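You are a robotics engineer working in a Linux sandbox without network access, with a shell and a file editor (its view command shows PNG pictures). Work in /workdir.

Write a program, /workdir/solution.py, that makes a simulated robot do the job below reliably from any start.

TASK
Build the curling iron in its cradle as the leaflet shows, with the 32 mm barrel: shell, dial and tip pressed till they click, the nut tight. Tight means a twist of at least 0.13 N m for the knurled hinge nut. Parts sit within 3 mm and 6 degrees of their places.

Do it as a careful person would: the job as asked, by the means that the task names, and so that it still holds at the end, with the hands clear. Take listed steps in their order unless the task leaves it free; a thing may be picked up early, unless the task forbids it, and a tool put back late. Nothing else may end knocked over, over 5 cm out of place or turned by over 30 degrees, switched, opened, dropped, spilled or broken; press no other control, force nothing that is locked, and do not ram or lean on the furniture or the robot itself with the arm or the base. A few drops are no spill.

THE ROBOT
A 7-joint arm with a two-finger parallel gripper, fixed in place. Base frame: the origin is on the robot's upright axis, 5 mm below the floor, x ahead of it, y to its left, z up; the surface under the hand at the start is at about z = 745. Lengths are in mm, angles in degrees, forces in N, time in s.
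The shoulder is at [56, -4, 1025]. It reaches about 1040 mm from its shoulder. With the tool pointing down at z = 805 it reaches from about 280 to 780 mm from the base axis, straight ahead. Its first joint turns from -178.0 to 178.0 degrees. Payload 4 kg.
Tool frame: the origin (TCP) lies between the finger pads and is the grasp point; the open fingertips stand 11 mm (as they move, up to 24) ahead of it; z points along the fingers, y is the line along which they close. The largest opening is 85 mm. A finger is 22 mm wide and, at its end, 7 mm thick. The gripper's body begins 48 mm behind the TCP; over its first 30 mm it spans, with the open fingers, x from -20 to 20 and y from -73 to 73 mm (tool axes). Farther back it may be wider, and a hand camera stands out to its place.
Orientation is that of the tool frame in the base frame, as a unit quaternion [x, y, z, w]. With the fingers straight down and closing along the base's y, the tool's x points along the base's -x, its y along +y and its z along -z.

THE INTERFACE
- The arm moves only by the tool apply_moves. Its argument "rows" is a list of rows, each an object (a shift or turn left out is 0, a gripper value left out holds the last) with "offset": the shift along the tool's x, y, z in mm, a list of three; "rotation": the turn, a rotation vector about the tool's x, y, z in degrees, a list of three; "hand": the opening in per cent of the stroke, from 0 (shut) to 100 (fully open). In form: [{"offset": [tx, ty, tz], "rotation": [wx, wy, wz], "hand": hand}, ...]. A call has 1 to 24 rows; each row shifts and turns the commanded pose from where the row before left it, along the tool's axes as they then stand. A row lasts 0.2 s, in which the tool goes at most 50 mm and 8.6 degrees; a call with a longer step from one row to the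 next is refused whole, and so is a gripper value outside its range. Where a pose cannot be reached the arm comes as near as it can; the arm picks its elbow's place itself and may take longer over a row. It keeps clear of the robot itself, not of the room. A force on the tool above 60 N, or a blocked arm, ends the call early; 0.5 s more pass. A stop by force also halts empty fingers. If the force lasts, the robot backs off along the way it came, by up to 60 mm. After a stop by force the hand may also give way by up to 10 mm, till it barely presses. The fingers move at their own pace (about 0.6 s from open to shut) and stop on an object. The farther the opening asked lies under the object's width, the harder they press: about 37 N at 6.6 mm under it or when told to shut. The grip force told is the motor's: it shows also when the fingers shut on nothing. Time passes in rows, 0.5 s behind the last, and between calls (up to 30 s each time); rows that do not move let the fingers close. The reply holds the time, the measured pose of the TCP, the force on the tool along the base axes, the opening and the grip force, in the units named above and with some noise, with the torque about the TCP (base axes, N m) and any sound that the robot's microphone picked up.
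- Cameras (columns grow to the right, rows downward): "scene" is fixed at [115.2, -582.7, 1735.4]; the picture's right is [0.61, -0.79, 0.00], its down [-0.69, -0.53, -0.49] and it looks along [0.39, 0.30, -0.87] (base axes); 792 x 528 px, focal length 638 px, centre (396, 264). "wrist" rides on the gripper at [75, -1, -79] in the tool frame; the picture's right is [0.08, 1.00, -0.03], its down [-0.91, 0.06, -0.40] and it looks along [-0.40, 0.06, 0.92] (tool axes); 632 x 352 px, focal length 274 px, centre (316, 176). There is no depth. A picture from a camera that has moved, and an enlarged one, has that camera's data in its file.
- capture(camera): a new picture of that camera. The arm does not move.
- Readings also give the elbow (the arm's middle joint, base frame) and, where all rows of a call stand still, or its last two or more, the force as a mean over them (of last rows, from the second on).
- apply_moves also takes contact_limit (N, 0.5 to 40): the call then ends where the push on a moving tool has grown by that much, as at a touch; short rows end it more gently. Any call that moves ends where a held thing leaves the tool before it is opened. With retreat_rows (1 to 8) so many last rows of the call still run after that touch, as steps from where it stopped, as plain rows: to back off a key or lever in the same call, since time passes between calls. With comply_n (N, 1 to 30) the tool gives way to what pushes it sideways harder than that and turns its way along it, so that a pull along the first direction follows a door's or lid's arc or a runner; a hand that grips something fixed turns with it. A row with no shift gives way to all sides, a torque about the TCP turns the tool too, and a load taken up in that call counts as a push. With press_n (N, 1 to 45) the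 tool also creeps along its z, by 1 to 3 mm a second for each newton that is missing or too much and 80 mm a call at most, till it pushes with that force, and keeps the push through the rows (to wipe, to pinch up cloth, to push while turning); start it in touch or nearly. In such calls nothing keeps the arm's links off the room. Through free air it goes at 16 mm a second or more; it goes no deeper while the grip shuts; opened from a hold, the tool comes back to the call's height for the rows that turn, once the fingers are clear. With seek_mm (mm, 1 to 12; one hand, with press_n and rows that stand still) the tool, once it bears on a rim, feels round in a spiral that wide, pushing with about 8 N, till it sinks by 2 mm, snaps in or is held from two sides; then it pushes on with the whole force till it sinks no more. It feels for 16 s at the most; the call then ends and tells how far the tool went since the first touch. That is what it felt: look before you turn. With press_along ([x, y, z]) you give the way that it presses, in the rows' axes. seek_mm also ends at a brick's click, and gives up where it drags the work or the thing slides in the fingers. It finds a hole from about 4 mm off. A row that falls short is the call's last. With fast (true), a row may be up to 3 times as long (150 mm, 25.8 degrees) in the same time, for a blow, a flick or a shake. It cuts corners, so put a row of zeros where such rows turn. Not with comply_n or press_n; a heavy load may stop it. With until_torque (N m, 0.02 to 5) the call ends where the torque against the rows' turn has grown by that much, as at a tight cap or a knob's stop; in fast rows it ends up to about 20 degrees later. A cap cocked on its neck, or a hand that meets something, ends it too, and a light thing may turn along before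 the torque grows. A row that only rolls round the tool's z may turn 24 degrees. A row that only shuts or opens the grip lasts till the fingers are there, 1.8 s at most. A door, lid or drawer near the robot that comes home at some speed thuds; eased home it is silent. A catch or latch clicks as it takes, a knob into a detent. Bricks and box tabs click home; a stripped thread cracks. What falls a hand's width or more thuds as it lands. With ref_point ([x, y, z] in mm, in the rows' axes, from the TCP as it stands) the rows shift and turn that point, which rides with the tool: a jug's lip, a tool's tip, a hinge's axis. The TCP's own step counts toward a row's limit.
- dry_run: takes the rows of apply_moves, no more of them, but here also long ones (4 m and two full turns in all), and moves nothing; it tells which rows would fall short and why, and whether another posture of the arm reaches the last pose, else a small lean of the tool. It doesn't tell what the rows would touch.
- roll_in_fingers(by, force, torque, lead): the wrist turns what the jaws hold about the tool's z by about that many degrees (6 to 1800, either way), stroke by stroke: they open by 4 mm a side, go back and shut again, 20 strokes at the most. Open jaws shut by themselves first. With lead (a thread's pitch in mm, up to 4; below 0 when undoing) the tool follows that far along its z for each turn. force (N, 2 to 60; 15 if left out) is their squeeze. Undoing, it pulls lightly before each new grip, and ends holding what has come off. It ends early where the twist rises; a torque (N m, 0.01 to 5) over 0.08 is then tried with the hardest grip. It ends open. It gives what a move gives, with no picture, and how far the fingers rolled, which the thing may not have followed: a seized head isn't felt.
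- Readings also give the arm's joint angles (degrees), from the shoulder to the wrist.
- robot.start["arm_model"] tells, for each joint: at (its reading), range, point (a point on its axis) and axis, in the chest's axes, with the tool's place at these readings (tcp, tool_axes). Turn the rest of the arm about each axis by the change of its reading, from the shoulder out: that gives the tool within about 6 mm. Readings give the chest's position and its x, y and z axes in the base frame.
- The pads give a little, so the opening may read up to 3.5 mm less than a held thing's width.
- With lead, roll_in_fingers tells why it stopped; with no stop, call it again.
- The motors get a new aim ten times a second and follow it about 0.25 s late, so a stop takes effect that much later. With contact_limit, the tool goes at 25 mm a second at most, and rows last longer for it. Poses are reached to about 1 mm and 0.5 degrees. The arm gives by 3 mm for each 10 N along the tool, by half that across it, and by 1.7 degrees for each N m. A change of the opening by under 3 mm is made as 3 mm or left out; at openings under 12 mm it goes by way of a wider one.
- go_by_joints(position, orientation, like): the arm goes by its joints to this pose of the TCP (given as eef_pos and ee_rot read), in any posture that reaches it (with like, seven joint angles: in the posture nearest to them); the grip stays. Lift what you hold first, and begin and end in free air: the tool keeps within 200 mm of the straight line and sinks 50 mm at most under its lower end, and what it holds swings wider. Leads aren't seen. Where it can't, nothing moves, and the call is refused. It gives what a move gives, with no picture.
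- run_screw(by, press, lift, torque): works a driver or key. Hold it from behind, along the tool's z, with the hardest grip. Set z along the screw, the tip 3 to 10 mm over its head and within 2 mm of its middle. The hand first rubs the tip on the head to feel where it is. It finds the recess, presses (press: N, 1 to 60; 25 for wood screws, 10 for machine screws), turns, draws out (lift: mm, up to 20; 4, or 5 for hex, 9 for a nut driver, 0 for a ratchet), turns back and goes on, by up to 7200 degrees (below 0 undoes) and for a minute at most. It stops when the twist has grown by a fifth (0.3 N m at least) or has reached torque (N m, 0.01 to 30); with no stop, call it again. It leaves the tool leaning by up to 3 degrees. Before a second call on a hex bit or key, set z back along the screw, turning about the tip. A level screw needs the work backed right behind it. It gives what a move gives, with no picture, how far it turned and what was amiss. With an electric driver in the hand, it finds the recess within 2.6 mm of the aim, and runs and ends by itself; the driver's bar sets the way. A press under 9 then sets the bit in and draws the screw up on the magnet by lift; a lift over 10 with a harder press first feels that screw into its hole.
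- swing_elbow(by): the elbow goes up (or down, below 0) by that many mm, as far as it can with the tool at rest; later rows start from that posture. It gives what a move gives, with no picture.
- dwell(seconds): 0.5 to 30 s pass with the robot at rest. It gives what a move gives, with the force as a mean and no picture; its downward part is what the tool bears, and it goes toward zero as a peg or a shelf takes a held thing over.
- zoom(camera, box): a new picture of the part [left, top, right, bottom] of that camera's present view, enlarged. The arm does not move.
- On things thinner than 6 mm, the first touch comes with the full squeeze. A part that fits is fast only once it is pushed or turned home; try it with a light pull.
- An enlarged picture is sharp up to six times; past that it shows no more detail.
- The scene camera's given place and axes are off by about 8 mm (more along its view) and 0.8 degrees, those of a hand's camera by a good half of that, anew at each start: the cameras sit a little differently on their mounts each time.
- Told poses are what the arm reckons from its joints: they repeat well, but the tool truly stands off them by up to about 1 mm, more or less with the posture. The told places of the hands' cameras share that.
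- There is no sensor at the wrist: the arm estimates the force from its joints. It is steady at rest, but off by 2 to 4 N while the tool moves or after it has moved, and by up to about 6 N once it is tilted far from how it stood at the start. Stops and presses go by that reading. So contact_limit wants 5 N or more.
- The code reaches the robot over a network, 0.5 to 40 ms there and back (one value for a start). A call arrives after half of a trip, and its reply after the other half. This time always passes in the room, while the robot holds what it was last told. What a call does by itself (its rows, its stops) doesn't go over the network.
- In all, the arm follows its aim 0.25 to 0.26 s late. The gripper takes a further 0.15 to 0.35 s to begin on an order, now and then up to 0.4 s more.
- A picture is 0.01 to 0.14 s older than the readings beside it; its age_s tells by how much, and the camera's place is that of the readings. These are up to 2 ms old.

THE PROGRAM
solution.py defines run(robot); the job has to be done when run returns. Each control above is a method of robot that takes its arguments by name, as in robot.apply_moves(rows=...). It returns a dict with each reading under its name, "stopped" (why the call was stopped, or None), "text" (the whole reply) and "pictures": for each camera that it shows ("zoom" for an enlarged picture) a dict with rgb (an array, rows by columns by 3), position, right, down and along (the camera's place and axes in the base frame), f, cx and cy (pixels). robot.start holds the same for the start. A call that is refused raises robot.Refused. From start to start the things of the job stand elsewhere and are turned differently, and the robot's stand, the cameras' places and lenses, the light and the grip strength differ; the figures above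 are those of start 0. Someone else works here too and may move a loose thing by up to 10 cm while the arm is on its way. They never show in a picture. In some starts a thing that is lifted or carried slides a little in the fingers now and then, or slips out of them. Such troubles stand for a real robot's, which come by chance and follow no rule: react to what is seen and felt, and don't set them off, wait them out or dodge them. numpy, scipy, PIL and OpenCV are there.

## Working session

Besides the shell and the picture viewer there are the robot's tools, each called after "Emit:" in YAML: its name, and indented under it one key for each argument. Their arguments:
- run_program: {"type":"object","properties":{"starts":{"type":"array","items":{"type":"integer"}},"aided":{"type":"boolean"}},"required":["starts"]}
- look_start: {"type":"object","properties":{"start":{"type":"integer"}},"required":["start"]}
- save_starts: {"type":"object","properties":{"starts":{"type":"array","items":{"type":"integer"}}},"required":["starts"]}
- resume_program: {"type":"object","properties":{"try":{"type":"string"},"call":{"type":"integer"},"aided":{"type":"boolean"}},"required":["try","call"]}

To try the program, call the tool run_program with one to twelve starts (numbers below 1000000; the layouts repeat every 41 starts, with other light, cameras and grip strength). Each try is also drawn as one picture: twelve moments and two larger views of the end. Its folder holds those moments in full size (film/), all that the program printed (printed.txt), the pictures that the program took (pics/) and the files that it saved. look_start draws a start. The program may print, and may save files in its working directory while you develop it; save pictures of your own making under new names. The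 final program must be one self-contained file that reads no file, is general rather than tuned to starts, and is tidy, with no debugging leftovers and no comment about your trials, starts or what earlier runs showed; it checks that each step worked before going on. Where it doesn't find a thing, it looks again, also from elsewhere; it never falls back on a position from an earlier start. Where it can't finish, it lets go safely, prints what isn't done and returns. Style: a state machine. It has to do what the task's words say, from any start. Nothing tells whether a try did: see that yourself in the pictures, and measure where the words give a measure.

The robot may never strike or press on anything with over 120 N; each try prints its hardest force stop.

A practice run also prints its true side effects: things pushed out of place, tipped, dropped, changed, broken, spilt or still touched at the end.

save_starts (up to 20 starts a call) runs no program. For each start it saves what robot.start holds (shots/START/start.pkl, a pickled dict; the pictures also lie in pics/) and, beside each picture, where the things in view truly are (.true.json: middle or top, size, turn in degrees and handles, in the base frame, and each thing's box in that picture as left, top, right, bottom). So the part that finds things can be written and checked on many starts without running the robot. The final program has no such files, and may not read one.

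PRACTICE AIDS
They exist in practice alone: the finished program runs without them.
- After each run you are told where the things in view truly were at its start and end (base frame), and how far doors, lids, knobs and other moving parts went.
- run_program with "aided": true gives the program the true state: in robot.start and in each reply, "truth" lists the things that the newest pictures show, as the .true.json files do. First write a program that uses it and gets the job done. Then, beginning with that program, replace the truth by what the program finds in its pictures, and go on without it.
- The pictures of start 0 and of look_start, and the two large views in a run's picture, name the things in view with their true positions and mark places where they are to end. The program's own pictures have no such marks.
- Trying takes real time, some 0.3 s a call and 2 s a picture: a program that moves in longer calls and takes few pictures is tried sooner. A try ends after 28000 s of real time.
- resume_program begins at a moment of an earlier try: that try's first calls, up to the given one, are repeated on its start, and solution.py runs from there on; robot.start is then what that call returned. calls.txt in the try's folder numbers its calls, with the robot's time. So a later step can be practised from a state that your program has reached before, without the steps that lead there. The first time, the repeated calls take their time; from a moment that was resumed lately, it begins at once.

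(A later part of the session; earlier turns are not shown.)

```bash
cd /workdir && cat src/find.py src/dev.py; cat tmp/v.py tmp/lg.sh; tmp/lg.sh 062_249 '.' 60
```

```text
# ---------------------------------------------------------------- finding things on the table

BLACK, RED, BRASS, GREEN, BLUE, GREY = range(6)


def colours(rgb, span):
    """How much each pixel looks like each of the six colours; black is what is dark and narrower than the span."""
    r, g, b = np.log(rgb + 12).transpose(2, 0, 1)
    light = np.maximum(np.maximum(r, g), b)
    tint = light - np.minimum(np.minimum(r, g), b)
    dark = cv2.morphologyEx(light, cv2.MORPH_CLOSE, np.ones((span, span))) - light
    signs = [np.minimum(dark - .4, .6 - tint), r - g - .2, np.minimum(g - b - .1, .2 + r - g),
             np.minimum(g - r - .15, g - b), np.minimum(b - r - .3, b - g - .1), np.minimum(.45 - tint, .8 - dark)]
    return np.clip(np.stack(signs) * 4, 0, 1)


def table_outline(shots, cradle):
    """The outline of the table's top: of the largest patch that has the colour seen round the cradle."""
    x, y = np.meshgrid(np.arange(-400, 1200, 10.), np.arange(-1200, 900, 10.))
    ground = np.c_[x.ravel(), y.ravel(), np.full(x.size, cradle[2, 3])]
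    weights = np.array([shot.shows(ground) / norm(ground - shot.cam[:3, 3]) ** 4 for shot in shots])[..., None]
    seen = np.array([shot.sample(shot.project(ground.reshape(*x.shape, 3)), 2).reshape(-1, 3) for shot in shots])
    r, g, b = np.log((weights * seen).sum(0) / (weights.sum(0) + 1e-20) + 12).T
    tint = np.c_[r - g, b - g, g / 5]
    near = abs(CRADLE.shape.distance(apply(inv(cradle), ground)) - 40) < 30
    alike = np.uint8(norm(tint - np.median(tint[near], 0)) < .11).reshape(x.shape)
    patches = cv2.connectedComponents(cv2.morphologyEx(alike, cv2.MORPH_OPEN, np.ones((3, 3))))[1].ravel()
    return cv2.convexHull(np.float32(ground[patches == np.bincount(patches[patches > 0]).argmax(), :2]))


class Chart:
    """What a set of shots shows over a part of the table: colours and level edges, height by height."""

    CELL = 2        # mm
    RIM = 50        # cells of blank margin round a layer
    SPAN = 440      # how far from its camera a shot is used

    def __init__(self, shots, table, outline, corner, size):
        self.shots, self.table, self.outline, self.corner = shots, table, outline, np.array(corner, float)
        self.cells = tuple(int(s / self.CELL) for s in size)
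        self.views, self.layers = [self._from_above(shot) for shot in shots], {}

    def _from_above(self, shot):
        """The colours, edges and weight that a shot gives to the table round its camera, as whole numbers."""
        eye = shot.cam[:3, 3]
        x, y = np.meshgrid(*[np.arange(-self.SPAN, self.SPAN, self.CELL)] * 2)
        ground = np.dstack([x + eye[0], y + eye[1], 0 * x + self.table])
        rgb = shot.sample(shot.project(ground), .5)
        slope = [cv2.Sobel(np.log(rgb + 12), -1, i, 1 - i) for i in (1, 0)]
        edge = np.sum((slope[0] + 1j * slope[1]) ** 2, 2)
        edge /= cv2.dilate(abs(edge), np.ones((3, 3))) + .06
        sparse = ground[2::4, 2::4]
        steep = (eye[2] - self.table) / norm(sparse - eye)
        weight = shot.shows(sparse.reshape(-1, 3)).reshape(steep.shape) * steep ** 3
        weight = cv2.resize(cv2.erode(np.float32(1000 * weight), np.ones((3, 3))), x.shape)
        return eye, [np.int16(channel * weight) for channel in (*colours(rgb, 29), edge.real, edge.imag, 1)]

    def layer(self, height, step):
        """Six colours and eight directions of edges at one height, in per cent and in cells of the step."""
        if (height, step) not in self.layers:
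            total = np.zeros((9, *self.cells[::-1]), np.int16)
            for eye, channels in self.views:
                scale = 1 - height / (eye[2] - self.table)
                warp = np.c_[scale * np.eye(2), (eye[:2] - scale * self.SPAN - self.corner) / self.CELL]
                for plane, channel in zip(total, channels):
                    plane += cv2.warpAffine(channel, warp, self.cells)
            k, weight = step // self.CELL, np.float32(total[-1] + 200) / 100
            *tints, real, imag = [cv2.GaussianBlur(c / weight, (0, 0), .55 * k)[::k, ::k] for c in total[:-1]]
            edges = (k ** .6 * (real * np.cos(a) + imag * np.sin(a)) for a in np.arange(8) * np.pi / 4)
            self.layers[height, step] = [np.pad(np.int8(np.clip(c, -127, 127).round()), self.RIM) for c in chain(tints, edges)]
        return self.layers[height, step]

    def candidates(self, thing, taken=(), face=np.eye(4), count=7):
        """The likeliest poses of a thing that rests like the face, where no (shape, pose) is taken."""
        eye = 1e5 * face[2, :3]
        P, D = thing.shape.edges(eye)
        P, D, hidden = apply(face, P), D @ face[:3, :3].T, thing.shape.hides(P, eye)
        level = np.flatnonzero((abs(D[:, 2]) < .5) & ~hidden & (P[:, 2] < 100))
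        level = level[::max(1, len(level) // 70)]
        radius = norm(P[:, :2]).max()
        step = 2 if radius < 60 else 4 if radius < 200 else 6
        rim = self.RIM
        tints, spots = zip(*thing.colours)
        points = np.vstack([P[level], apply(face, spots)])
        layers = [self.layer(int(round(z / 3 / step) * 3 * step), step) for z in points[:, 2]]
        ny, nx = np.array(layers[0][0].shape) - 2 * rim
        best, best_yaw = np.zeros((2, ny, nx), np.float32)
        for yaw in np.arange(0, 360, 360 if thing.spins(face) else np.degrees(1.4 * step / radius)):
            bins = 6 + np.round((heading(D[level].T) + 90 + yaw) / 22.5).astype(int) % 8
            cells = np.round(apply(flat(yaw=yaw), points)[:, :2] / step).astype(int) + rim
            sums = np.zeros((2, ny, nx), np.int16)
            for layer, channel, (x, y) in zip(layers, [*bins, *tints], cells):
                sums[int(channel < 6)] += layer[channel][y:y + ny, x:x + nx]
            score = sums[0] / np.float32(100 * len(level)) * (sums[1] / np.float32(100 * len(tints)) + .15)
            best_yaw[score > best] = yaw
            best = np.maximum(best, score)
        if self.outline is not None:
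            best *= cv2.fillConvexPoly(0 * best + .4, np.int32((self.outline - self.corner) / step), 1)
        found = []
        while best.max() > .03 and len(found) < count * (1 if any(fit.share > .55 for _, fit in found) else 3):
            y, x = np.unravel_index(best.argmax(), best.shape)
            T = flat(*self.corner + step * np.array([x, y]), self.table, best_yaw[y, x])
            if not covered(thing, T @ face, taken):
                fit = match(self.shots, thing, [T @ flat(yaw=yaw) @ face for yaw in thing.flips])
                found.append((best[y, x] * fit.share ** 2, fit))
            cv2.circle(best, (int(x), int(y)), 7, -1, -1)
        return [fit.pose for _, fit in sorted(found, key=lambda pair: -pair[0])]


def covered(thing, T, taken):
    """Whether much of a thing at this pose would lie in or under one of the taken (shape, pose)."""
    cloud = apply(T, thing.shape.cloud)
    cloud = (cloud + np.r_[cloud.mean(0)[:2], cloud[:, 2].min()] * (.1, .1, 2)) / (1.1, 1.1, 3)
    for shape, K in taken:
        local = apply(inv(K), cloud)
        if np.mean(shape.hides(local, 1e4 * K[2, :3]) | (shape.distance(local) < 0)) > .3:
            return True
    return False


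def match(shots, thing, poses):
    """The best fit of a thing that rests within a few mm of one of these poses; the first is the likeliest."""
    shots = [s for s in shots if s.shows(apply(poses[0], thing.shape.cloud)).mean() > .15]
    shots = sorted(shots, key=lambda s: norm((s.cam - poses[0])[:3, 3]) / s.f)[:3]
    fits = []
    for T in poses:
        level = flat(*T[:3, 3], heading(T[:, 0]))
        turn = 0 if thing.spins(T) else 280 / max(16, norm(thing.shape.hull[:, :2]).max())
        T = search(shots, thing.shape, T, (7, 6, 0, 0, 0, turn), level)
        fit = refine(shots, thing.shape, T, (3, 3, .2, 0, 0, turn), level)
        fits.append(fit._replace(share=fit.share * min(1, fit.count / 80)))
    return max(fits, key=lambda fit: .3 * np.log(fit.count * fit.share + 1)
               - (1 - fit.share) * (1 + .15 * (fit is not fits[0]) + .35 * (tilt(fit.pose) > 20)))


def match_perched(shots, thing, T):
    """Fits of a thing that lies about this pose on uneven ground, so that it may lean far."""
    middle, turn, fits = pose(thing.shape.cloud.mean(0)), min(15, 350 / norm(thing.shape.hull).max()), []
    spin = not thing.round
    for roll in range(-45, 46, 15):
        K = moved(T, T @ middle, (0, 0, 0, roll, 0, 0))
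        for reach in (1, .5):
            K = search(shots, thing.shape, K, reach * np.array([3, 8, 8, 0, 2 * turn, spin * turn]), K @ middle)
            fit = refine(shots, thing.shape, K, (5, 5, 5, 9, 5, 5 * spin), K @ middle, widths=(2, 1.2, .6))
            K = fit.pose
        fits.append(fit)
    return fits


def by_pointer(shot, T):
    """The dial's pose, turned so that the dark line on its top points along its -x."""
    angles = np.arange(0, 360, .5)
    rays = np.c_[np.cos(np.radians(angles)), np.sin(np.radians(angles)), 0 * angles]
    points = rays[:, None] * np.linspace(4, 8.5, 12)[:, None] + 14 * Z
    light = shot.sample(shot.project(apply(T, points)), 1).mean((1, 2))
    dip = np.roll(light, 30) + np.roll(light, -30) - 2 * light
    dip = sum(np.roll(dip, k) for k in range(-8, 9))
    line, rough = pointer_shape(), T @ flat(yaw=angles[dip.argmax()] + 180)
    fine = refine([shot], line, rough, (1, 1, 0, 0, 0, 10), widths=(.6, .3, .2)).pose
    return T @ flat(yaw=heading((inv(T) @ fine)[:, 0]))



# ---- development hooks
import pickle, time, sys, os, traceback
np.set_printoptions(precision=2, suppress=True, linewidth=200)
LOG, LINES, NOW = [], [], {'state': ''}
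def say(*a): LINES.append(' '.join(str(x) for x in a))
_print = print
def print(*a):
    say('!!', *a); _print(NOW['job'].arm.n, NOW['job'].todo[0].name if NOW['job'].todo else '', *a)
def xyy(T): return np.r_[T[:3, 3], Rotation.from_matrix(T[:3, :3]).as_euler('ZYX', degrees=True)]
_call, _shot = Arm.call, Arm.shot
def call(self, name, **a):
    self.n = getattr(self, 'n', 0) + 1
    r = _call(self, name, **a)
    if r.get('truth'): self.truth = r['truth']
    if name not in ('capture', 'zoom'):
        base = 'clock eef_pos ee_rot ft_force moment finger_gap gripper_force joint elbow chest mean joints stopped truth'.split()
        extra = [l for l in r['text'].split('\n') if l.strip() and l.split(':')[0].split()[0] not in base]
        job = NOW['job']; fine = NOW.get('state') in FINE
        if name != 'swing_elbow' and (extra or r['stopped'] or (fine and 'contact_limit' in a) or a.get('rows', [{}])[0].get('hand') == 0 and NOW.get('state') == 'take'):
            e = ''
            if fine: e = 'err %s rot %s' % (job.bench.at[CRADLE][:3, :3].T @ (self.pose - job.goal)[:3, 3], change(job.goal, self.pose, job.bench.at[CRADLE])[3:].round(1))
            say('     ', self.n, name[:5], a.get('contact_limit', ''), e, 'F', r.get('mean force', r['ft_force']), 'gap', r['finger_gap'], (r['stopped'] or '').split(': the force on the tool changed')[0], ' | '.join(extra))
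    return r
FINE = ('insert', 'press', 'screw', 'release', 'check', 'lay', 'twist')
def shot(self, box=None):
    s = _shot(self, box)
    self.k = getattr(self, 'k', 0) + 1
    s.meta = dict(k=self.k, n=self.n, kind='wrist' if box is None else 'zoom', T=self.pose, gap=self.gap, fix=self.camera_fix)
    return s
Arm.call, Arm.shot = call, shot
ALL = [CRADLE, LEAFLET, COLUMN, *PLAINEST_FIRST]
BYSHAPE = {id(t.shape): t for t in ALL}
BYSHAPE.update({id(t.peg): Thing('peg ' + t.name, t.peg) for t in STEPS if t.peg})
def record(tag, shots, thing, T, fit):
    LOG.append(dict(tag=tag, shots=[s.meta for s in shots], name=thing.name, T=fit.pose, T0=T, share=fit.share, part=NOW['job'].todo[0].name if NOW['job'].todo else '', state=NOW['state'],
                    hiders=[(BYSHAPE[id(s)].name, K) for s, K in shots[0].hiders[1:] if id(s) in BYSHAPE] if shots else [], truth=getattr(NOW['job'].arm, 'truth', None)))
    job = NOW['job']; F = T
    if tag == 'sight_held': F = pose(T[:3, 3], job.arm.pose[:3, :3])
    say('   #%d' % (len(LOG) - 1), tag, thing.name, len(shots), '%.2f' % fit.share, change(T, fit.pose, F))
_refine, _match, _calibrate = refine, match, calibrate
def refine(shots, shape, T, *a, **k):
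    fit = _refine(shots, shape, T, *a, **k); tag = sys._getframe(1).f_code.co_name
    if tag == '<genexpr>': tag = sys._getframe(2).f_code.co_name
    if tag == 'from_two_sides': tag = sys._getframe(3).f_code.co_name
    if tag == 'sight_built': T = NOW['job'].seat(BYSHAPE[id(shape)])
    if tag == 'sight_held': T = NOW['job'].arm.pose @ NOW['job'].held
    if tag == 'sight_host': T = NOW['job'].bench.at[NOW['job'].part.host]
    if hasattr(Job, tag) and id(shape) in BYSHAPE: record(tag, shots, BYSHAPE[id(shape)], T, fit)
    return fit
def match(shots, thing, T, *a, **k):
    fit = _match(shots, thing, T, *a, **k); tag = sys._getframe(1).f_code.co_name
    if hasattr(Job, tag): record(tag, shots, thing, T[0], fit)
    return fit
def calibrate(*a):
    r = _calibrate(*a); say('   calib', xyy(r[0])[:4], change(np.eye(4), r[1]), '%.2f' % r[2]); return r
def traced(name):
    inner = getattr(Job, name)
    def state(self):
        NOW['state'] = name; t = time.process_time()
        more = ''
        if name == 'take': more = 'polar %s final %s opening %s width %s' % (self.arm.kinematics.polar(self.goal).round(), self.grasp.final, self.grasp.opening, self.grasp.width)
        say(getattr(self.arm, 'n', 0), 't%.0f cpu%.0f' % (self.arm.reply['clock'], t), name.upper(), self.todo[0].name if self.todo else '', more)
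        SNAPS.append(snapshot(self, name))
        return inner(self)
    state.__name__ = name
    setattr(Job, name, state)
SNAPS = []
def snapshot(job, state):
    d = {k: v for k, v in vars(job).items() if k not in ('arm', 'bench', 'todo', 'overview', 'failed', 'grasp', 'find_cradle', 'faults')}
    return pickle.loads(pickle.dumps(dict(n=getattr(job.arm, 'n', 0), state=state, job=d, todo=[p.name for p in job.todo], grasp=job.grasp and tuple(job.grasp), at={t.name: T for t, T in job.bench.at.items()}, table=job.bench.table,
        outline=job.bench.outline, fix=job.arm.camera_fix, aim=job.arm.aim, mount=job.arm.mount, start=NOW['start'])))
_names = list(vars(Job))
for _n in _names[_names.index('find_cradle'):]:
    if not _n.startswith('_') and _n not in ('sits_well', 'let_go'): traced(_n)
def run(robot):
    S = globals().get('RESUME')
    if S:
        now = robot.start; robot.start = dict(S['start']); robot.start['pictures'] = {'wrist': dict(S['start']['pictures']['wrist'], rgb=np.zeros((352, 632, 3), np.uint8))}
    NOW['start'] = dict(robot.start, truth=None, pictures={'wrist': dict(robot.start['pictures']['wrist'], rgb=None)})
    job = NOW['job'] = Job(robot)
    if S:
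        by = {t.name: t for t in ALL}; a = job.arm; a._read(now); a.aim, a.camera_fix, a.n = S['aim'], S['fix'], S['n']
        vars(job).update(S['job']); job.todo = [by[n] for n in S['todo']]; job.grasp = S['grasp'] and Grasp(*S['grasp'])
        job.bench.at = {by[n]: T for n, T in S['at'].items()}; job.bench.table = S['table']; job.bench.outline = S['outline'] if 'outline' in S else cv2.convexHull(np.float32(np.vstack([np.array(S['covered']) + d for d in ((50, 0), (-50, 0), (0, 50), (0, -50))])))
        job.find_cradle = getattr(job, S['state'])
    global PATIENCE; PATIENCE = 4
    try: job.run()
    except Exception: print(traceback.format_exc()[-900:])
    finally:
        _print('cpu %.0f' % time.process_time())
        pickle.dump(LOG, open('log.pkl', 'wb')); pickle.dump(SNAPS, open('snaps.pkl', 'wb')); open('log.txt', 'w').write('\n'.join(LINES) + '\n')
# v.py run pattern... [run pattern...]: overlays of logged fits
exec(open('/workdir/tmp/d.py').read())
ims=[]
for a in sys.argv[1:]:
    if re.fullmatch(r'\d\d\d_\d+',a): run=a;L=load_log(run);continue
    if re.fullmatch(r'[\d,]+',a): a='^('+a.replace(',','|')+'):'
    for i,e in enumerate(L):
        key='%d:%s:%s'%(i,e['name'],e['tag'])
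        if re.search(a,key):
            for m in e['shots']:
                s=load_shot(run,m);s.hiders+=[(BY[n].shape,K) for n,K in e['hiders']]
                ims.append(label(overlay(s,[(SH[e['name']],e['T'])]),run+' '+key+' %.2f'%e['share']))
print(len(ims));mont(ims[:12],'/workdir/tmp/a.png',3 if len(ims)>4 else 2,gain=False,w=int(os.environ.get('W',0)) or None)
#!/bin/sh
# lg.sh RUN_START 'from regex' N
d=$(echo $1 | sed 's/_/_start/'); awk "/$2/{f=1} f" /workdir/runs/$d/log.txt | head -${3:-30} | sed 's/stopped in row/r/; s/apply //; s/  */ /g' | cut -c1-150
0 t0 cpu1 FIND_CRADLE lower shell 
 #0 find_cradle cradle 12 0.92 [ 0.6 1.33 -3.06 -0. 0. 0.05]
40 t44 cpu3 CALIBRATE_CAMERA lower shell 
 calib [ 495.19 -314.67 731.96 -123.09] [ 1.77 -2. -11.07 -0.01 -0.07 0.27] 0.99
69 t88 cpu5 TAKE_STOCK lower shell 
110 t135 cpu30 APPROACH lower shell 
110 t135 cpu30 LOOK_FOR_PART lower shell 
164 t208 cpu34 LOOK_ON_WORK lower shell 
 #1 sight_cradle cradle 1 0.00 [ 0. 0. 0. -0. 0. -0.]
 #2 look_on_work lower shell 4 0.00 [ 0. 0. 0. 0. 0. -0.]
 #3 look_on_work lower shell 4 0.00 [ 0. 0. 0. 0. 0. -0.]
!! look_on_work: the lower shell is not in sight
180 t228 cpu34 RECOVER lower shell 
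180 t228 cpu34 APPROACH lower shell 
180 t228 cpu34 LOOK_FOR_PART lower shell 
233 t288 cpu38 LOOK_ON_WORK lower shell 
 #4 sight_cradle cradle 1 0.00 [-0. 0. 0. 0. 0. 0.]
 #5 look_on_work lower shell 4 0.00 [-0. 0. 0. 0. -0. 0.]
 #6 look_on_work lower shell 4 0.00 [-0. 0. 0. 0. -0. 0.]
!! look_on_work: the lower shell is not in sight
250 t309 cpu39 RECOVER lower shell 
250 t309 cpu39 APPROACH lower shell 
250 t309 cpu39 LOOK_FOR_PART lower shell 
305 t365 cpu43 LOOK_ON_WORK lower shell 
 #7 sight_cradle cradle 1 0.00 [-0. 0. 0. 0. 0. -0.]
 #8 look_on_work lower shell 4 0.00 [-0. 0. 0. 0. -0. 0.]
 #9 look_on_work lower shell 4 0.00 [-0. 0. 0. 0. -0. 0.]
!! look_on_work: the lower shell is not in sight
321 t384 cpu44 RECOVER lower shell 
321 t384 cpu44 APPROACH lower shell 
321 t384 cpu44 LOOK_FOR_PART lower shell 
372 t440 cpu47 LOOK_ON_WORK lower shell 
 #10 sight_cradle cradle 1 0.00 [ 0. 0. 0. -0. 0. 0.]
 #11 look_on_work lower shell 4 0.00 [ 0. -0. 0. -0. -0. -0.]
 #12 look_on_work lower shell 4 0.00 [ 0. -0. 0. -0. -0. -0.]
!! look_on_work: the lower shell is not in sight
390 t460 cpu48 RECOVER lower shell 
390 t460 cpu48 FINISH lower shell 
!! Not done: lower shell, 32 mm barrel, board, swivel, button, upper shell, dial, clamp, nut, tip.
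```

View /workdir/runs/062_start249/film.png

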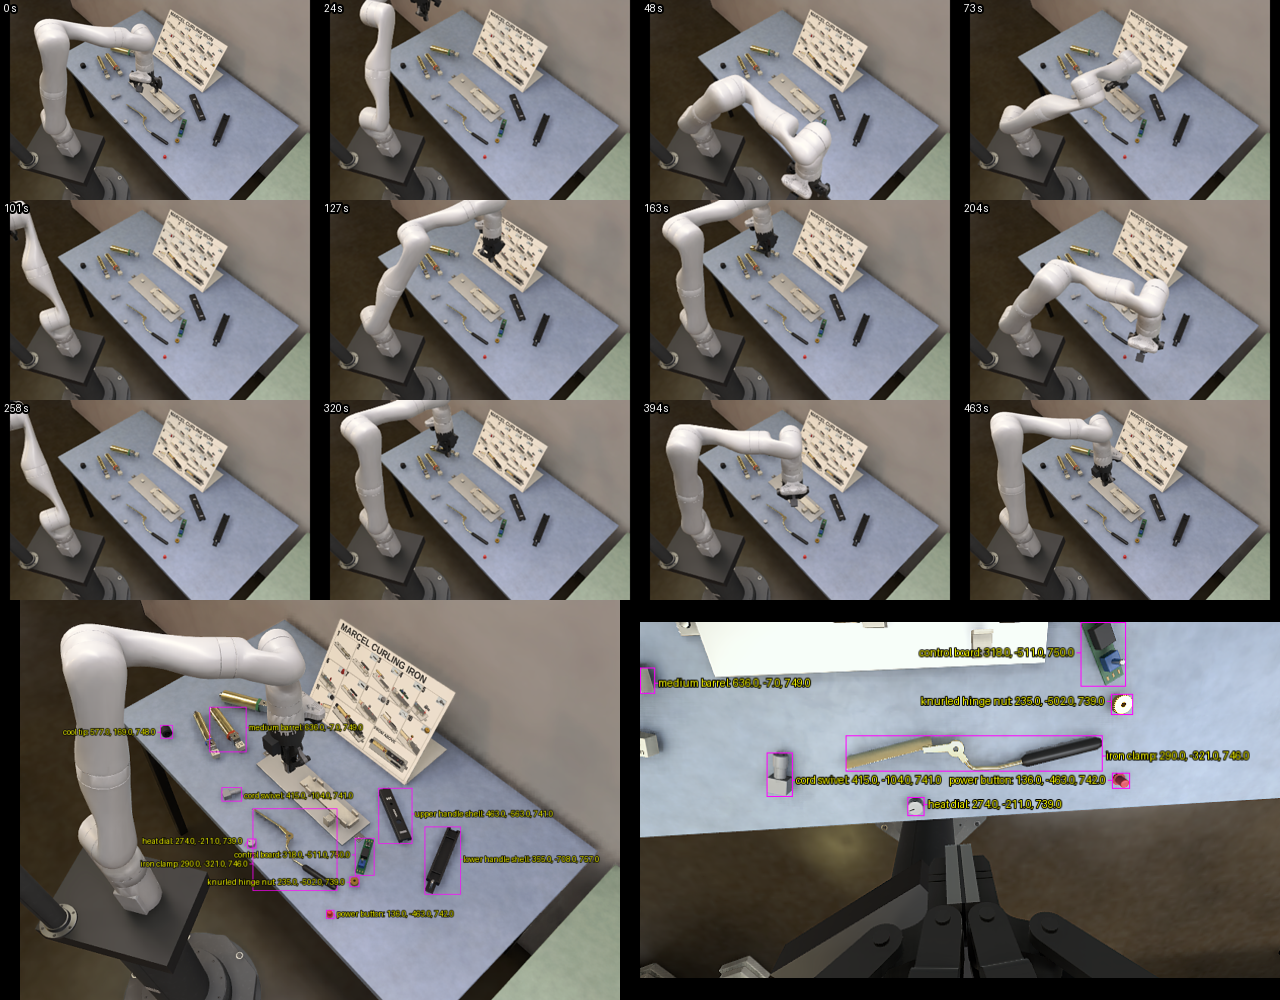

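```bash
cd /workdir && cat src/vision.py; grep -n "def hand_shape" -A22 src/models.py; sed -n 292,312p src/job.py; grep -h calib\  runs/0[56]*/log.txt | awk -F'[][]' '{print $4}' | awk '{print $3}' | sort -n | tr '\n' ' '
```

```text
# ---------------------------------------------------------------- shapes

class Shape:
    """A rigid thing as convex solids with their edges, for matching against pictures."""

    def __init__(self, spacing=2.0):
        self.spacing = spacing
        self.solids, self.cones, self.corners = [], [], []
        self.points, self.tangents, self.sides = [], [], []
        self.ready = False

    def _edge(self, a, b, n1, n2):
        length = norm(b - a)
        if length > 1.4:
            n = max(1, int(length / self.spacing + .37))
            self.points += list(a + np.outer((np.arange(n) + .5) / n, b - a))
            self.tangents += [(b - a) / length] * n
            self.sides += [(n1, n2)] * n

    def prism(self, outline, lo, hi, axis=2, at=np.eye(4), edges=True):
        """A convex outline, drawn out from lo to hi along one axis."""
        ends = [apply(at, np.insert(np.array(outline, float), axis, h, 1)) for h in (lo, hi)]
        up, middle = at[:3, axis], ends[0].mean(0)
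        normals = np.cross(np.roll(ends[0], -1, 0) - ends[0], up)
        normals /= norm(normals)[:, None]
        normals *= np.sign((ends[0][0] - middle) @ normals[0])
        planes = [np.r_[n, n @ p] for n, p in zip(normals, ends[0])]
        self.solids.append(np.array(planes + [np.r_[-up, -up @ ends[0][0]], np.r_[up, up @ ends[1][0]]]))
        self.corners += [*ends[0], *ends[1]]
        for i in range(len(normals) if edges else 0):
            self._edge(ends[0][i], ends[1][i], normals[i], normals[i - 1])
            for end, n in zip(ends, (-up, up)):
                self._edge(end[i - 1], end[i], normals[i - 1], n)
        return self

    def box(self, x0, x1, y0, y1, z0, z1, **more):
        x0, x1, y0, y1 = *sorted((x0, x1)), *sorted((y0, y1))
        return self.prism([(x0, y0), (x1, y0), (x1, y1), (x0, y1)], z0, z1, **more)

    def ring(self, centre, axis, radius):
        """A circle that shows on a surface, such as the rim of a hole."""
        u, v = across(np.array(axis, float))
        n = max(12, int(2 * np.pi * radius / self.spacing + .37))
        for a in np.arange(n) * 2 * np.pi / n:
            self.points.append(np.array(centre) + radius * (np.cos(a) * u + np.sin(a) * v))
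            self.tangents.append(np.cos(a) * v - np.sin(a) * u)
            self.sides.append((np.zeros(3), np.zeros(3)))
        return self

    def line(self, *points):
        """A chain of edges that show on a surface."""
            self._edge(np.array(a, float), np.array(b, float), np.zeros(3), np.zeros(3))
        return self

    def mark(self, x0, x1, y0, y1, z):
        return self.line((x0, y0, z), (x1, y0, z), (x1, y1, z), (x0, y1, z), (x0, y0, z))

    def lathe(self, origin, axis, profile, rims=True):
        """A turned solid; the profile lists (distance along the axis, radius)."""
        origin, axis = np.array(origin, float), np.array(axis, float) / norm(axis)
        u, v = across(axis)
        a = np.arange(12) * np.pi / 6
        radial = np.outer(np.cos(a), u) + np.outer(np.sin(a), v)
        for (h0, r0), (h1, r1) in zip(profile, profile[1:]):
            if h1 > h0:
                normals = radial * (h1 - h0) + axis * (r0 - r1)
                normals /= norm(normals)[:, None]
                foot = origin + h0 * axis
                offsets = np.sum(normals * (foot + .965 * r0 * radial), 1)
                caps = [np.r_[-axis, -axis @ foot], np.r_[axis, axis @ foot + h1 - h0]]
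                self.solids.append(np.vstack([np.c_[normals, offsets], caps]))
                self.cones.append((origin, axis, h0, r0, h1, r1))
        for h, r in profile:
            self.corners += list(origin + h * axis + r * radial)
            if rims:
                self.ring(origin + h * axis, axis, r)
        return self

    def rod(self, a, b, radius):
        d = np.subtract(b, a)
        return self.lathe(a, d, [(0, radius), (norm(d), radius)], rims=False)

    def _finish(self):
        """Pack the solids, and drop edges that lie in a flat joint of two of them."""
        self.planes = np.tile([0., 0, 0, 1e6], (len(self.solids), max(map(len, self.solids)), 1))
        for slot, planes in zip(self.planes, self.solids):
            slot[:len(planes)] = planes
        self.corners, self.ready = np.array(self.corners), True
        self.points, self.tangents = np.reshape(self.points, (-1, 3)), np.reshape(self.tangents, (-1, 3))
        n1, n2 = np.reshape(self.sides, (-1, 2, 3)).transpose(1, 0, 2)
        lean = np.sum(n1 * n2, 1)[:, None]
        back1, back2 = n2 - lean * n1, n1 - lean * n2
        beyond = [self.distance(self.points + .2 * d) < 0 for d in (back1 - .5 * n1, back2 - .5 * n2, n1 + n2)]
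        self.keep = ~((beyond[0] ^ beyond[1]) & ~beyond[2]) & (lean[:, 0] < .9)

    @property
    def hull(self):
        """The corners of all solids."""
        if not self.ready:
            self._finish()
        return self.corners

    @cached_property
    def cloud(self):
        """Points on all corners and along the edges."""
        return np.vstack([self.hull, self.edges(1e4 * (Z + .01))[0][::3]])

    def distance(self, P):
        """How far these points lie outside the shape, at least; below 0 they lie inside."""
        if not self.ready:
            self._finish()
        beyond = P @ self.planes[..., :3].reshape(-1, 3).T - self.planes[..., 3].ravel()
        return beyond.reshape(len(P), *self.planes.shape[:2]).max(2).min(1)

    def hides(self, P, eye):
        """Which of these points the shape hides from the eye (all in the shape's frame)."""
        if not self.ready:
            self._finish()
        N = self.planes[..., :3].reshape(-1, 3).astype(np.float32)
        room = (self.planes[..., 3].ravel() - .12 - N @ eye).astype(np.float32)
        rate = (P - eye).astype(np.float32) @ N.T
        rate[rate == 0] = 1e-9
        t = (room / rate).reshape(len(P), *self.planes.shape[:2])
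        leaving = (rate > 0).reshape(t.shape)
        return (np.where(leaving, 0, t).max(2) < np.where(leaving, t, 1).min(2)).any(1)

    def edges(self, eye):
        """Points and directions of all sharp edges and of the outlines seen from the eye."""
        if not self.ready:
            self._finish()
        P, D = [self.points[self.keep]], [self.tangents[self.keep]]
        for origin, axis, h0, r0, h1, r1 in self.cones:
            h = (eye - origin) @ axis
            u = eye - origin - h * axis
            c = (r0 + (r1 - r0) * (h - h0) / (h1 - h0)) / max(norm(u), 1e-6)
            if abs(c) < .95:
                u /= norm(u)
                n = max(1, int((h1 - h0) / self.spacing + .37))
                for side in (-1, 1):
                    w = c * u + side * np.sqrt(1 - c * c) * np.cross(axis, u)
                    a, b = origin + h0 * axis + r0 * w, origin + h1 * axis + r1 * w
                    P.append(a + np.outer((np.arange(n) + .5) / n, b - a))
                    D.append(np.tile((b - a) / norm(b - a), (n, 1)))
        return np.vstack(P), np.vstack(D)


def across(axis):
    u = np.cross(axis, (1, 0, 0) if abs(axis[0]) < .8 else (0, 1, 0))
    u /= norm(u)
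    return u, np.cross(axis, u)


# ---------------------------------------------------------------- pictures and matching

def camera_of(picture):
    axes = np.array([picture['right'], picture['down'], picture['along']]).T
    return pose(picture['position'], Rotation.from_matrix(axes).as_matrix())


class Shot:
    """A picture with its camera; `hiders` lists (shape, pose) of what may stand in the way."""

    def __init__(self, picture, fix=np.eye(4), hiders=()):
        self.rgb = np.asarray(picture['rgb'])
        self.told = camera_of(picture)
        self.cam = self.told @ fix
        self.f, self.centre = picture['f'], np.array([picture['cx'], picture['cy']]) - .5
        self.size = np.array(self.rgb.shape[1::-1])
        self.hiders = list(hiders)

    def project(self, P):
        Q = apply(inv(self.cam), P)
        return self.centre + self.f * Q[..., :2] / np.maximum(Q[..., 2:], 1)

    def shows(self, P, margin=3):
        uv = self.project(P)
        seen = (uv > margin).all(1) & (uv < self.size - 1 - margin).all(1)
        for shape, T in self.hiders:
            seen[seen] = ~shape.hides(apply(inv(T), P[seen]), apply(inv(T), self.cam[:3, 3]))
        return seen

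    def sample(self, uv, blur):
        """The colours at these pixels, in the picture blurred by so many pixels."""
        where = np.float32(uv).reshape(-1, *uv.shape[-2:])
        picture = cv2.GaussianBlur(np.float32(self.rgb), (0, 0), blur)
        return cv2.remap(picture, where, None, cv2.INTER_LINEAR, borderMode=cv2.BORDER_REPLICATE).reshape(*uv.shape[:-1], 3)


class Edges:
    """The visible edge points of a shape in one shot, and the contrast found across each of them.

    Offsets are in mm at the point's distance. `grad` is the offset's change for a shift of the point.
    """

    def __init__(self, shot, shape, T, reach, most=600):
        eye = apply(inv(T), shot.cam[:3, 3])
        P, D = shape.edges(eye)
        index = np.flatnonzero(shot.shows(apply(T, P)))
        index = index[::max(1, len(index) // (2 * most))]
        index = index[~shape.hides(P[index], eye)]
        ray = P[index] - eye
        index = index[norm(np.cross(ray, D[index])) > .2 * norm(ray)]
        self.index, self.n = index, len(index)
        self.P, D = apply(T, P[index]), D[index] @ T[:3, :3].T
        self.uv = shot.project(self.P)
        along = shot.project(self.P + .1 * D) - self.uv
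        along /= norm(along)[:, None]
        self.normal = along[:, ::-1] * (1, -1)
        Q = apply(inv(shot.cam), self.P)
        self.grad = np.c_[self.normal, -np.sum(self.normal * Q[:, :2], 1) / Q[:, 2]] @ shot.cam[:3, :3].T
        self.scale = shot.f / Q[:, 2]
        self.pixel = 1 / np.median(self.scale) if self.n else 1.
        self.step = max(self.pixel / 2, reach / 24)
        self.half = int(np.ceil(max(reach, 5 * self.pixel) / self.step)) + 2
        self.rise = self.contrast = np.zeros((self.n, 2 * self.half + 1), np.float32)
        if self.n:
            s = np.arange(-self.half - 1, self.half + 2) * self.step
            uv = self.uv[:, None] + (self.normal * self.scale[:, None])[:, None] * s[:, None]
            blur = max(.5, .7 * self.step / self.pixel)
            side_by_side = [uv + k * max(1, blur) * along[:, None] for k in (-2.4, -1.2, 0, 1.2, 2.4)]
            line = shot.sample(np.array(side_by_side), blur).mean(0)
            self.rise = norm(line[:, 2:] - line[:, :-2]) / np.sqrt(line[:, 1:-1].mean(2) + 15)
            self.contrast = self.rise / max(2.5 * np.percentile(self.rise, 30), .12)

    def jacobian(self, frame):
        """Offsets per mm and per degree of the shape's motion along and about the frame's axes."""
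        turn = np.cross(self.P - frame[:3, 3], self.grad) * np.pi / 180
        return np.c_[self.grad @ frame[:3, :3], turn @ frame[:3, :3]]

    def peaks(self):
        """The contrast where it stands out from its surroundings, scaled to 0..1."""
        around = cv2.blur(self.contrast, (9, 1), borderType=cv2.BORDER_REPLICATE)
        return np.maximum(self.contrast - around, 0) / (self.contrast + 1.5)

    def nearest(self, expected, width):
        """The best edge near the expected offset of each point: its offset, its weight, and if it plainly lies there."""
        c = self.contrast
        left, mid, right = c[:, :-2], c[:, 1:-1], c[:, 2:]
        top = (mid >= left) & (mid > right) & (mid > 1)
        fraction = .5 * (left - right) / np.where(top, left - 2 * mid + right, -1e9)
        offset = (np.arange(1 - self.half, self.half) + fraction) * self.step
        worth = top * mid / (mid + 3) * np.exp(-.5 * ((offset - np.reshape(expected, (-1, 1))) / width) ** 2)
        best = np.arange(self.n), worth.argmax(1)
        met = (worth[best] > .2) & (abs(offset[best] - expected) < .28 + 1.2 * self.pixel) & (self.rise[:, 1:-1][best] > .33)
        return offset[best], worth[best], met


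def search(shots, shape, T, ranges, frame=None):
    """The pose, within the six ranges about the frame's axes, at which most edges are met."""
    frame = T if frame is None else frame
    ranges = np.array(ranges, float)
    lever = np.r_[1, 1, 1, [norm(np.ptp(shape.hull, axis=0)) / 2 * np.pi / 180] * 3]
    reach = min(norm((ranges * lever)[:3]) + (ranges * lever)[3:].max(), 30)
    sets = [e for e in (Edges(s, shape, T, reach, 400 // len(shots)) for s in shots) if e.n]
    if not sets:
        return T
    step = 1.3 * np.mean([e.step for e in sets])
    while np.prod(2 * np.ceil(ranges * lever / step) + 1) > 30000:
        step *= 1.1
    axes = [np.linspace(-r, r, 2 * int(np.ceil(r * k / step)) + 1) for r, k in zip(ranges, lever)]
    grid = np.stack(np.meshgrid(*axes), -1).reshape(-1, 6).astype(np.float32)
    total = np.zeros(len(grid))
    for e in sets:
        worth = cv2.GaussianBlur(e.peaks(), (7, 1), .5 * step / e.step)
        worth[:, [0, -1]] = 0
        for row, J in zip(worth, (e.jacobian(frame) / e.step).astype(np.float32)):
            total += row.take((grid @ J + e.half + .5).astype(np.int32), mode='clip')
    return moved(T, frame, grid[total.argmax()].astype(float))


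Fit = namedtuple('Fit', 'pose share count information')


def refine(shots, shape, T, free, frame=None, prior=None, widths=(1.2, .6, .3)):
    """Pull the pose onto the nearest edges. `free` tells how far it may stray from the prior on each axis.

    Gives the pose, the share of the edge points that were met, their count, and how firmly they hold it.
    """
    frame = T if frame is None else frame
    prior = T if prior is None else prior
    H = hold = np.diag(1 / np.maximum(free, 1e-4) ** 2)
    for width in widths:
        sets = [e for e in (Edges(s, shape, T, 3 * width + 1) for s in shots) if e.n]
        if sum(e.n for e in sets) < 8:
            return Fit(T, 0., 0, hold)
        off, d = change(prior, T, frame), np.zeros(6)
        for _ in range(5):
            H, g, met = hold.copy(), -hold @ off, []
            for e in sets:
                J = e.jacobian(frame)
                offset, worth, there = e.nearest(J @ d, max(width, 1.3 * e.pixel))
                weight = worth / (.3 + e.pixel) ** 2
                H += (J.T * weight) @ J
                g += (J.T * weight) @ offset
                met.append(there)
            d = np.linalg.solve(H, g)
        T, met = moved(T, frame, d), np.concatenate(met)
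    return Fit(T, met.mean(), len(met), H)


def calibrate(shots, shape, T, fix):
    """How the camera truly sits on the hand, from shots of one level thing taken from all sides.

    Gives the thing's pose, the camera's correction and the share of edge points that were met.
    """
    def misfit(v):
        true = moved(T, T, np.r_[v[6:9], 0, 0, v[9]])
        rows = [weight @ change(fit.pose, moved(true, shot.cam, -v[:6]), T)
                for shot, fit, weight in zip(shots, fits, weights)]
        return np.r_[np.ravel(rows), (change(np.eye(4), fix) + v[:6]) / (6, 6, 6, .6, .6, .6)]

    for reach in (12, 3, 0):
        fits = []
        for shot in shots:
            shot.cam = shot.told @ fix
            start = search([shot], shape, T, reach * np.array([1, 1, .7, 0, 0, .1])) if reach else T
            fits.append(refine([shot], shape, start, (9, 9, 9, 1, 1, 1), T))
        spreads = [np.linalg.inv(fit.information) + np.diag([.3, .3, .3, .03, .03, .03]) ** 2 for fit in fits]
        weights = [np.linalg.cholesky(np.linalg.inv(spread)).T for spread in spreads]
        v = least_squares(misfit, np.zeros(10), loss='soft_l1', f_scale=2).x
        T, fix = moved(T, T, np.r_[v[6:9], 0, 0, v[9]]), fix @ pose(v[:3], rot(v[3:6]))
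    return T, fix, np.median([fit.share for fit in fits])
132:def hand_shape(gap):
133-    """The fingers with their linkage and the gripper's body, in the tool frame."""
134-    s, tip, g = Shape(), fingertips(gap), gap / 2
135-    for k in (-1, 1):
136-        s.box(-11.5, 11.5, k * (g - .6), k * (g + 6.7), tip - 37.5, tip + .3, edges=False)
137-        s.box(-7.5, 7.5, k * (g + 6), k * (g + 13), tip - 46, tip - 8, edges=False)
138-        knuckle = [(g, tip - 43), (g + 13, tip - 43), (24, -85), (4, -85)]
139-        link = [(g + 13, tip - 45), (g + 28, tip - 45), (58 + .35 * g, tip - 78), (58 + .35 * g, -95), (30, -95)]
140-        for outline, half in ((knuckle, 19.5), (link, 13.5)):
141-            s.prism([(k * y, z) for y, z in outline], -half, half, 0, edges=False)
142-    s.box(40, 104, -22, 22, -125, -90, edges=False).box(40, 95, -48, 48, -185, -135, edges=False)
143-    return s.box(-20, 20, -38, 38, -80, -48, edges=False).box(-40, 40, -45, 45, -350, -78, edges=False)
144-

    def calibrate_camera(self):
        arm, bench = self.arm, self.bench
        middle = apply(bench.at[CRADLE], (30, -25, 130))
        azimuth = heading(middle - arm.kinematics.column)
        arm.open(85)
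        shots = []
        for spin, pitch in ((-145, 0), (-90, 22), (-90, -22), (-30, 0), (30, 0), (90, 22), (90, -22), (145, 0)):
            self.travel(down(middle, azimuth + spin, pitch))
            shots.append(arm.shot())
        T, fix, share = calibrate(shots, CRADLE.shape, bench.at[CRADLE], arm.camera_fix)
        if share < .6:
            raise Trouble('the cradle is not where it seemed to be')
        arm.camera_fix, bench.table, bench.at[CRADLE] = fix, T[2, 3], T
        arm.shut()
        return self.take_stock

    def take_stock(self):
        bench = self.bench
        T = bench.at.pop(LEAFLET)
        found = self.chart(self.overview, T[:2, 3] - 300, (600, 600)).candidates(LEAFLET, count=2)
-11.07 -10.89 -10.14 -8.78 -7.99 -6.73 -6.36 -5.81 -5.24 -4.07 -3.49 -3.36 -3.14 -3.07 -3.05 -2.38 -2.03 -2.01 -1.9 -1.89 -1.81 -1.73 -1.64 -1.59 -1.49 -1.41 -1.39 -0.98 -0.94 -0.88 -0.73 -0.36 -0.19 -0.12 -0.02 0.04 0.21 0.52 0.54 1.17 1.58 1.94 2.12 2.14 2.21 2.34 2.42 2.48 3.01 3.06 3.12 3.48 3.53 3.61 3.67 3.68 3.82 3.93 3.96 4.22 4.59 5.5 5.85 5.85 6.25 6.46 6.89 7.38 7.38 7.57 7.75 7.83 8.52 9.17 11.99 12.38 
```

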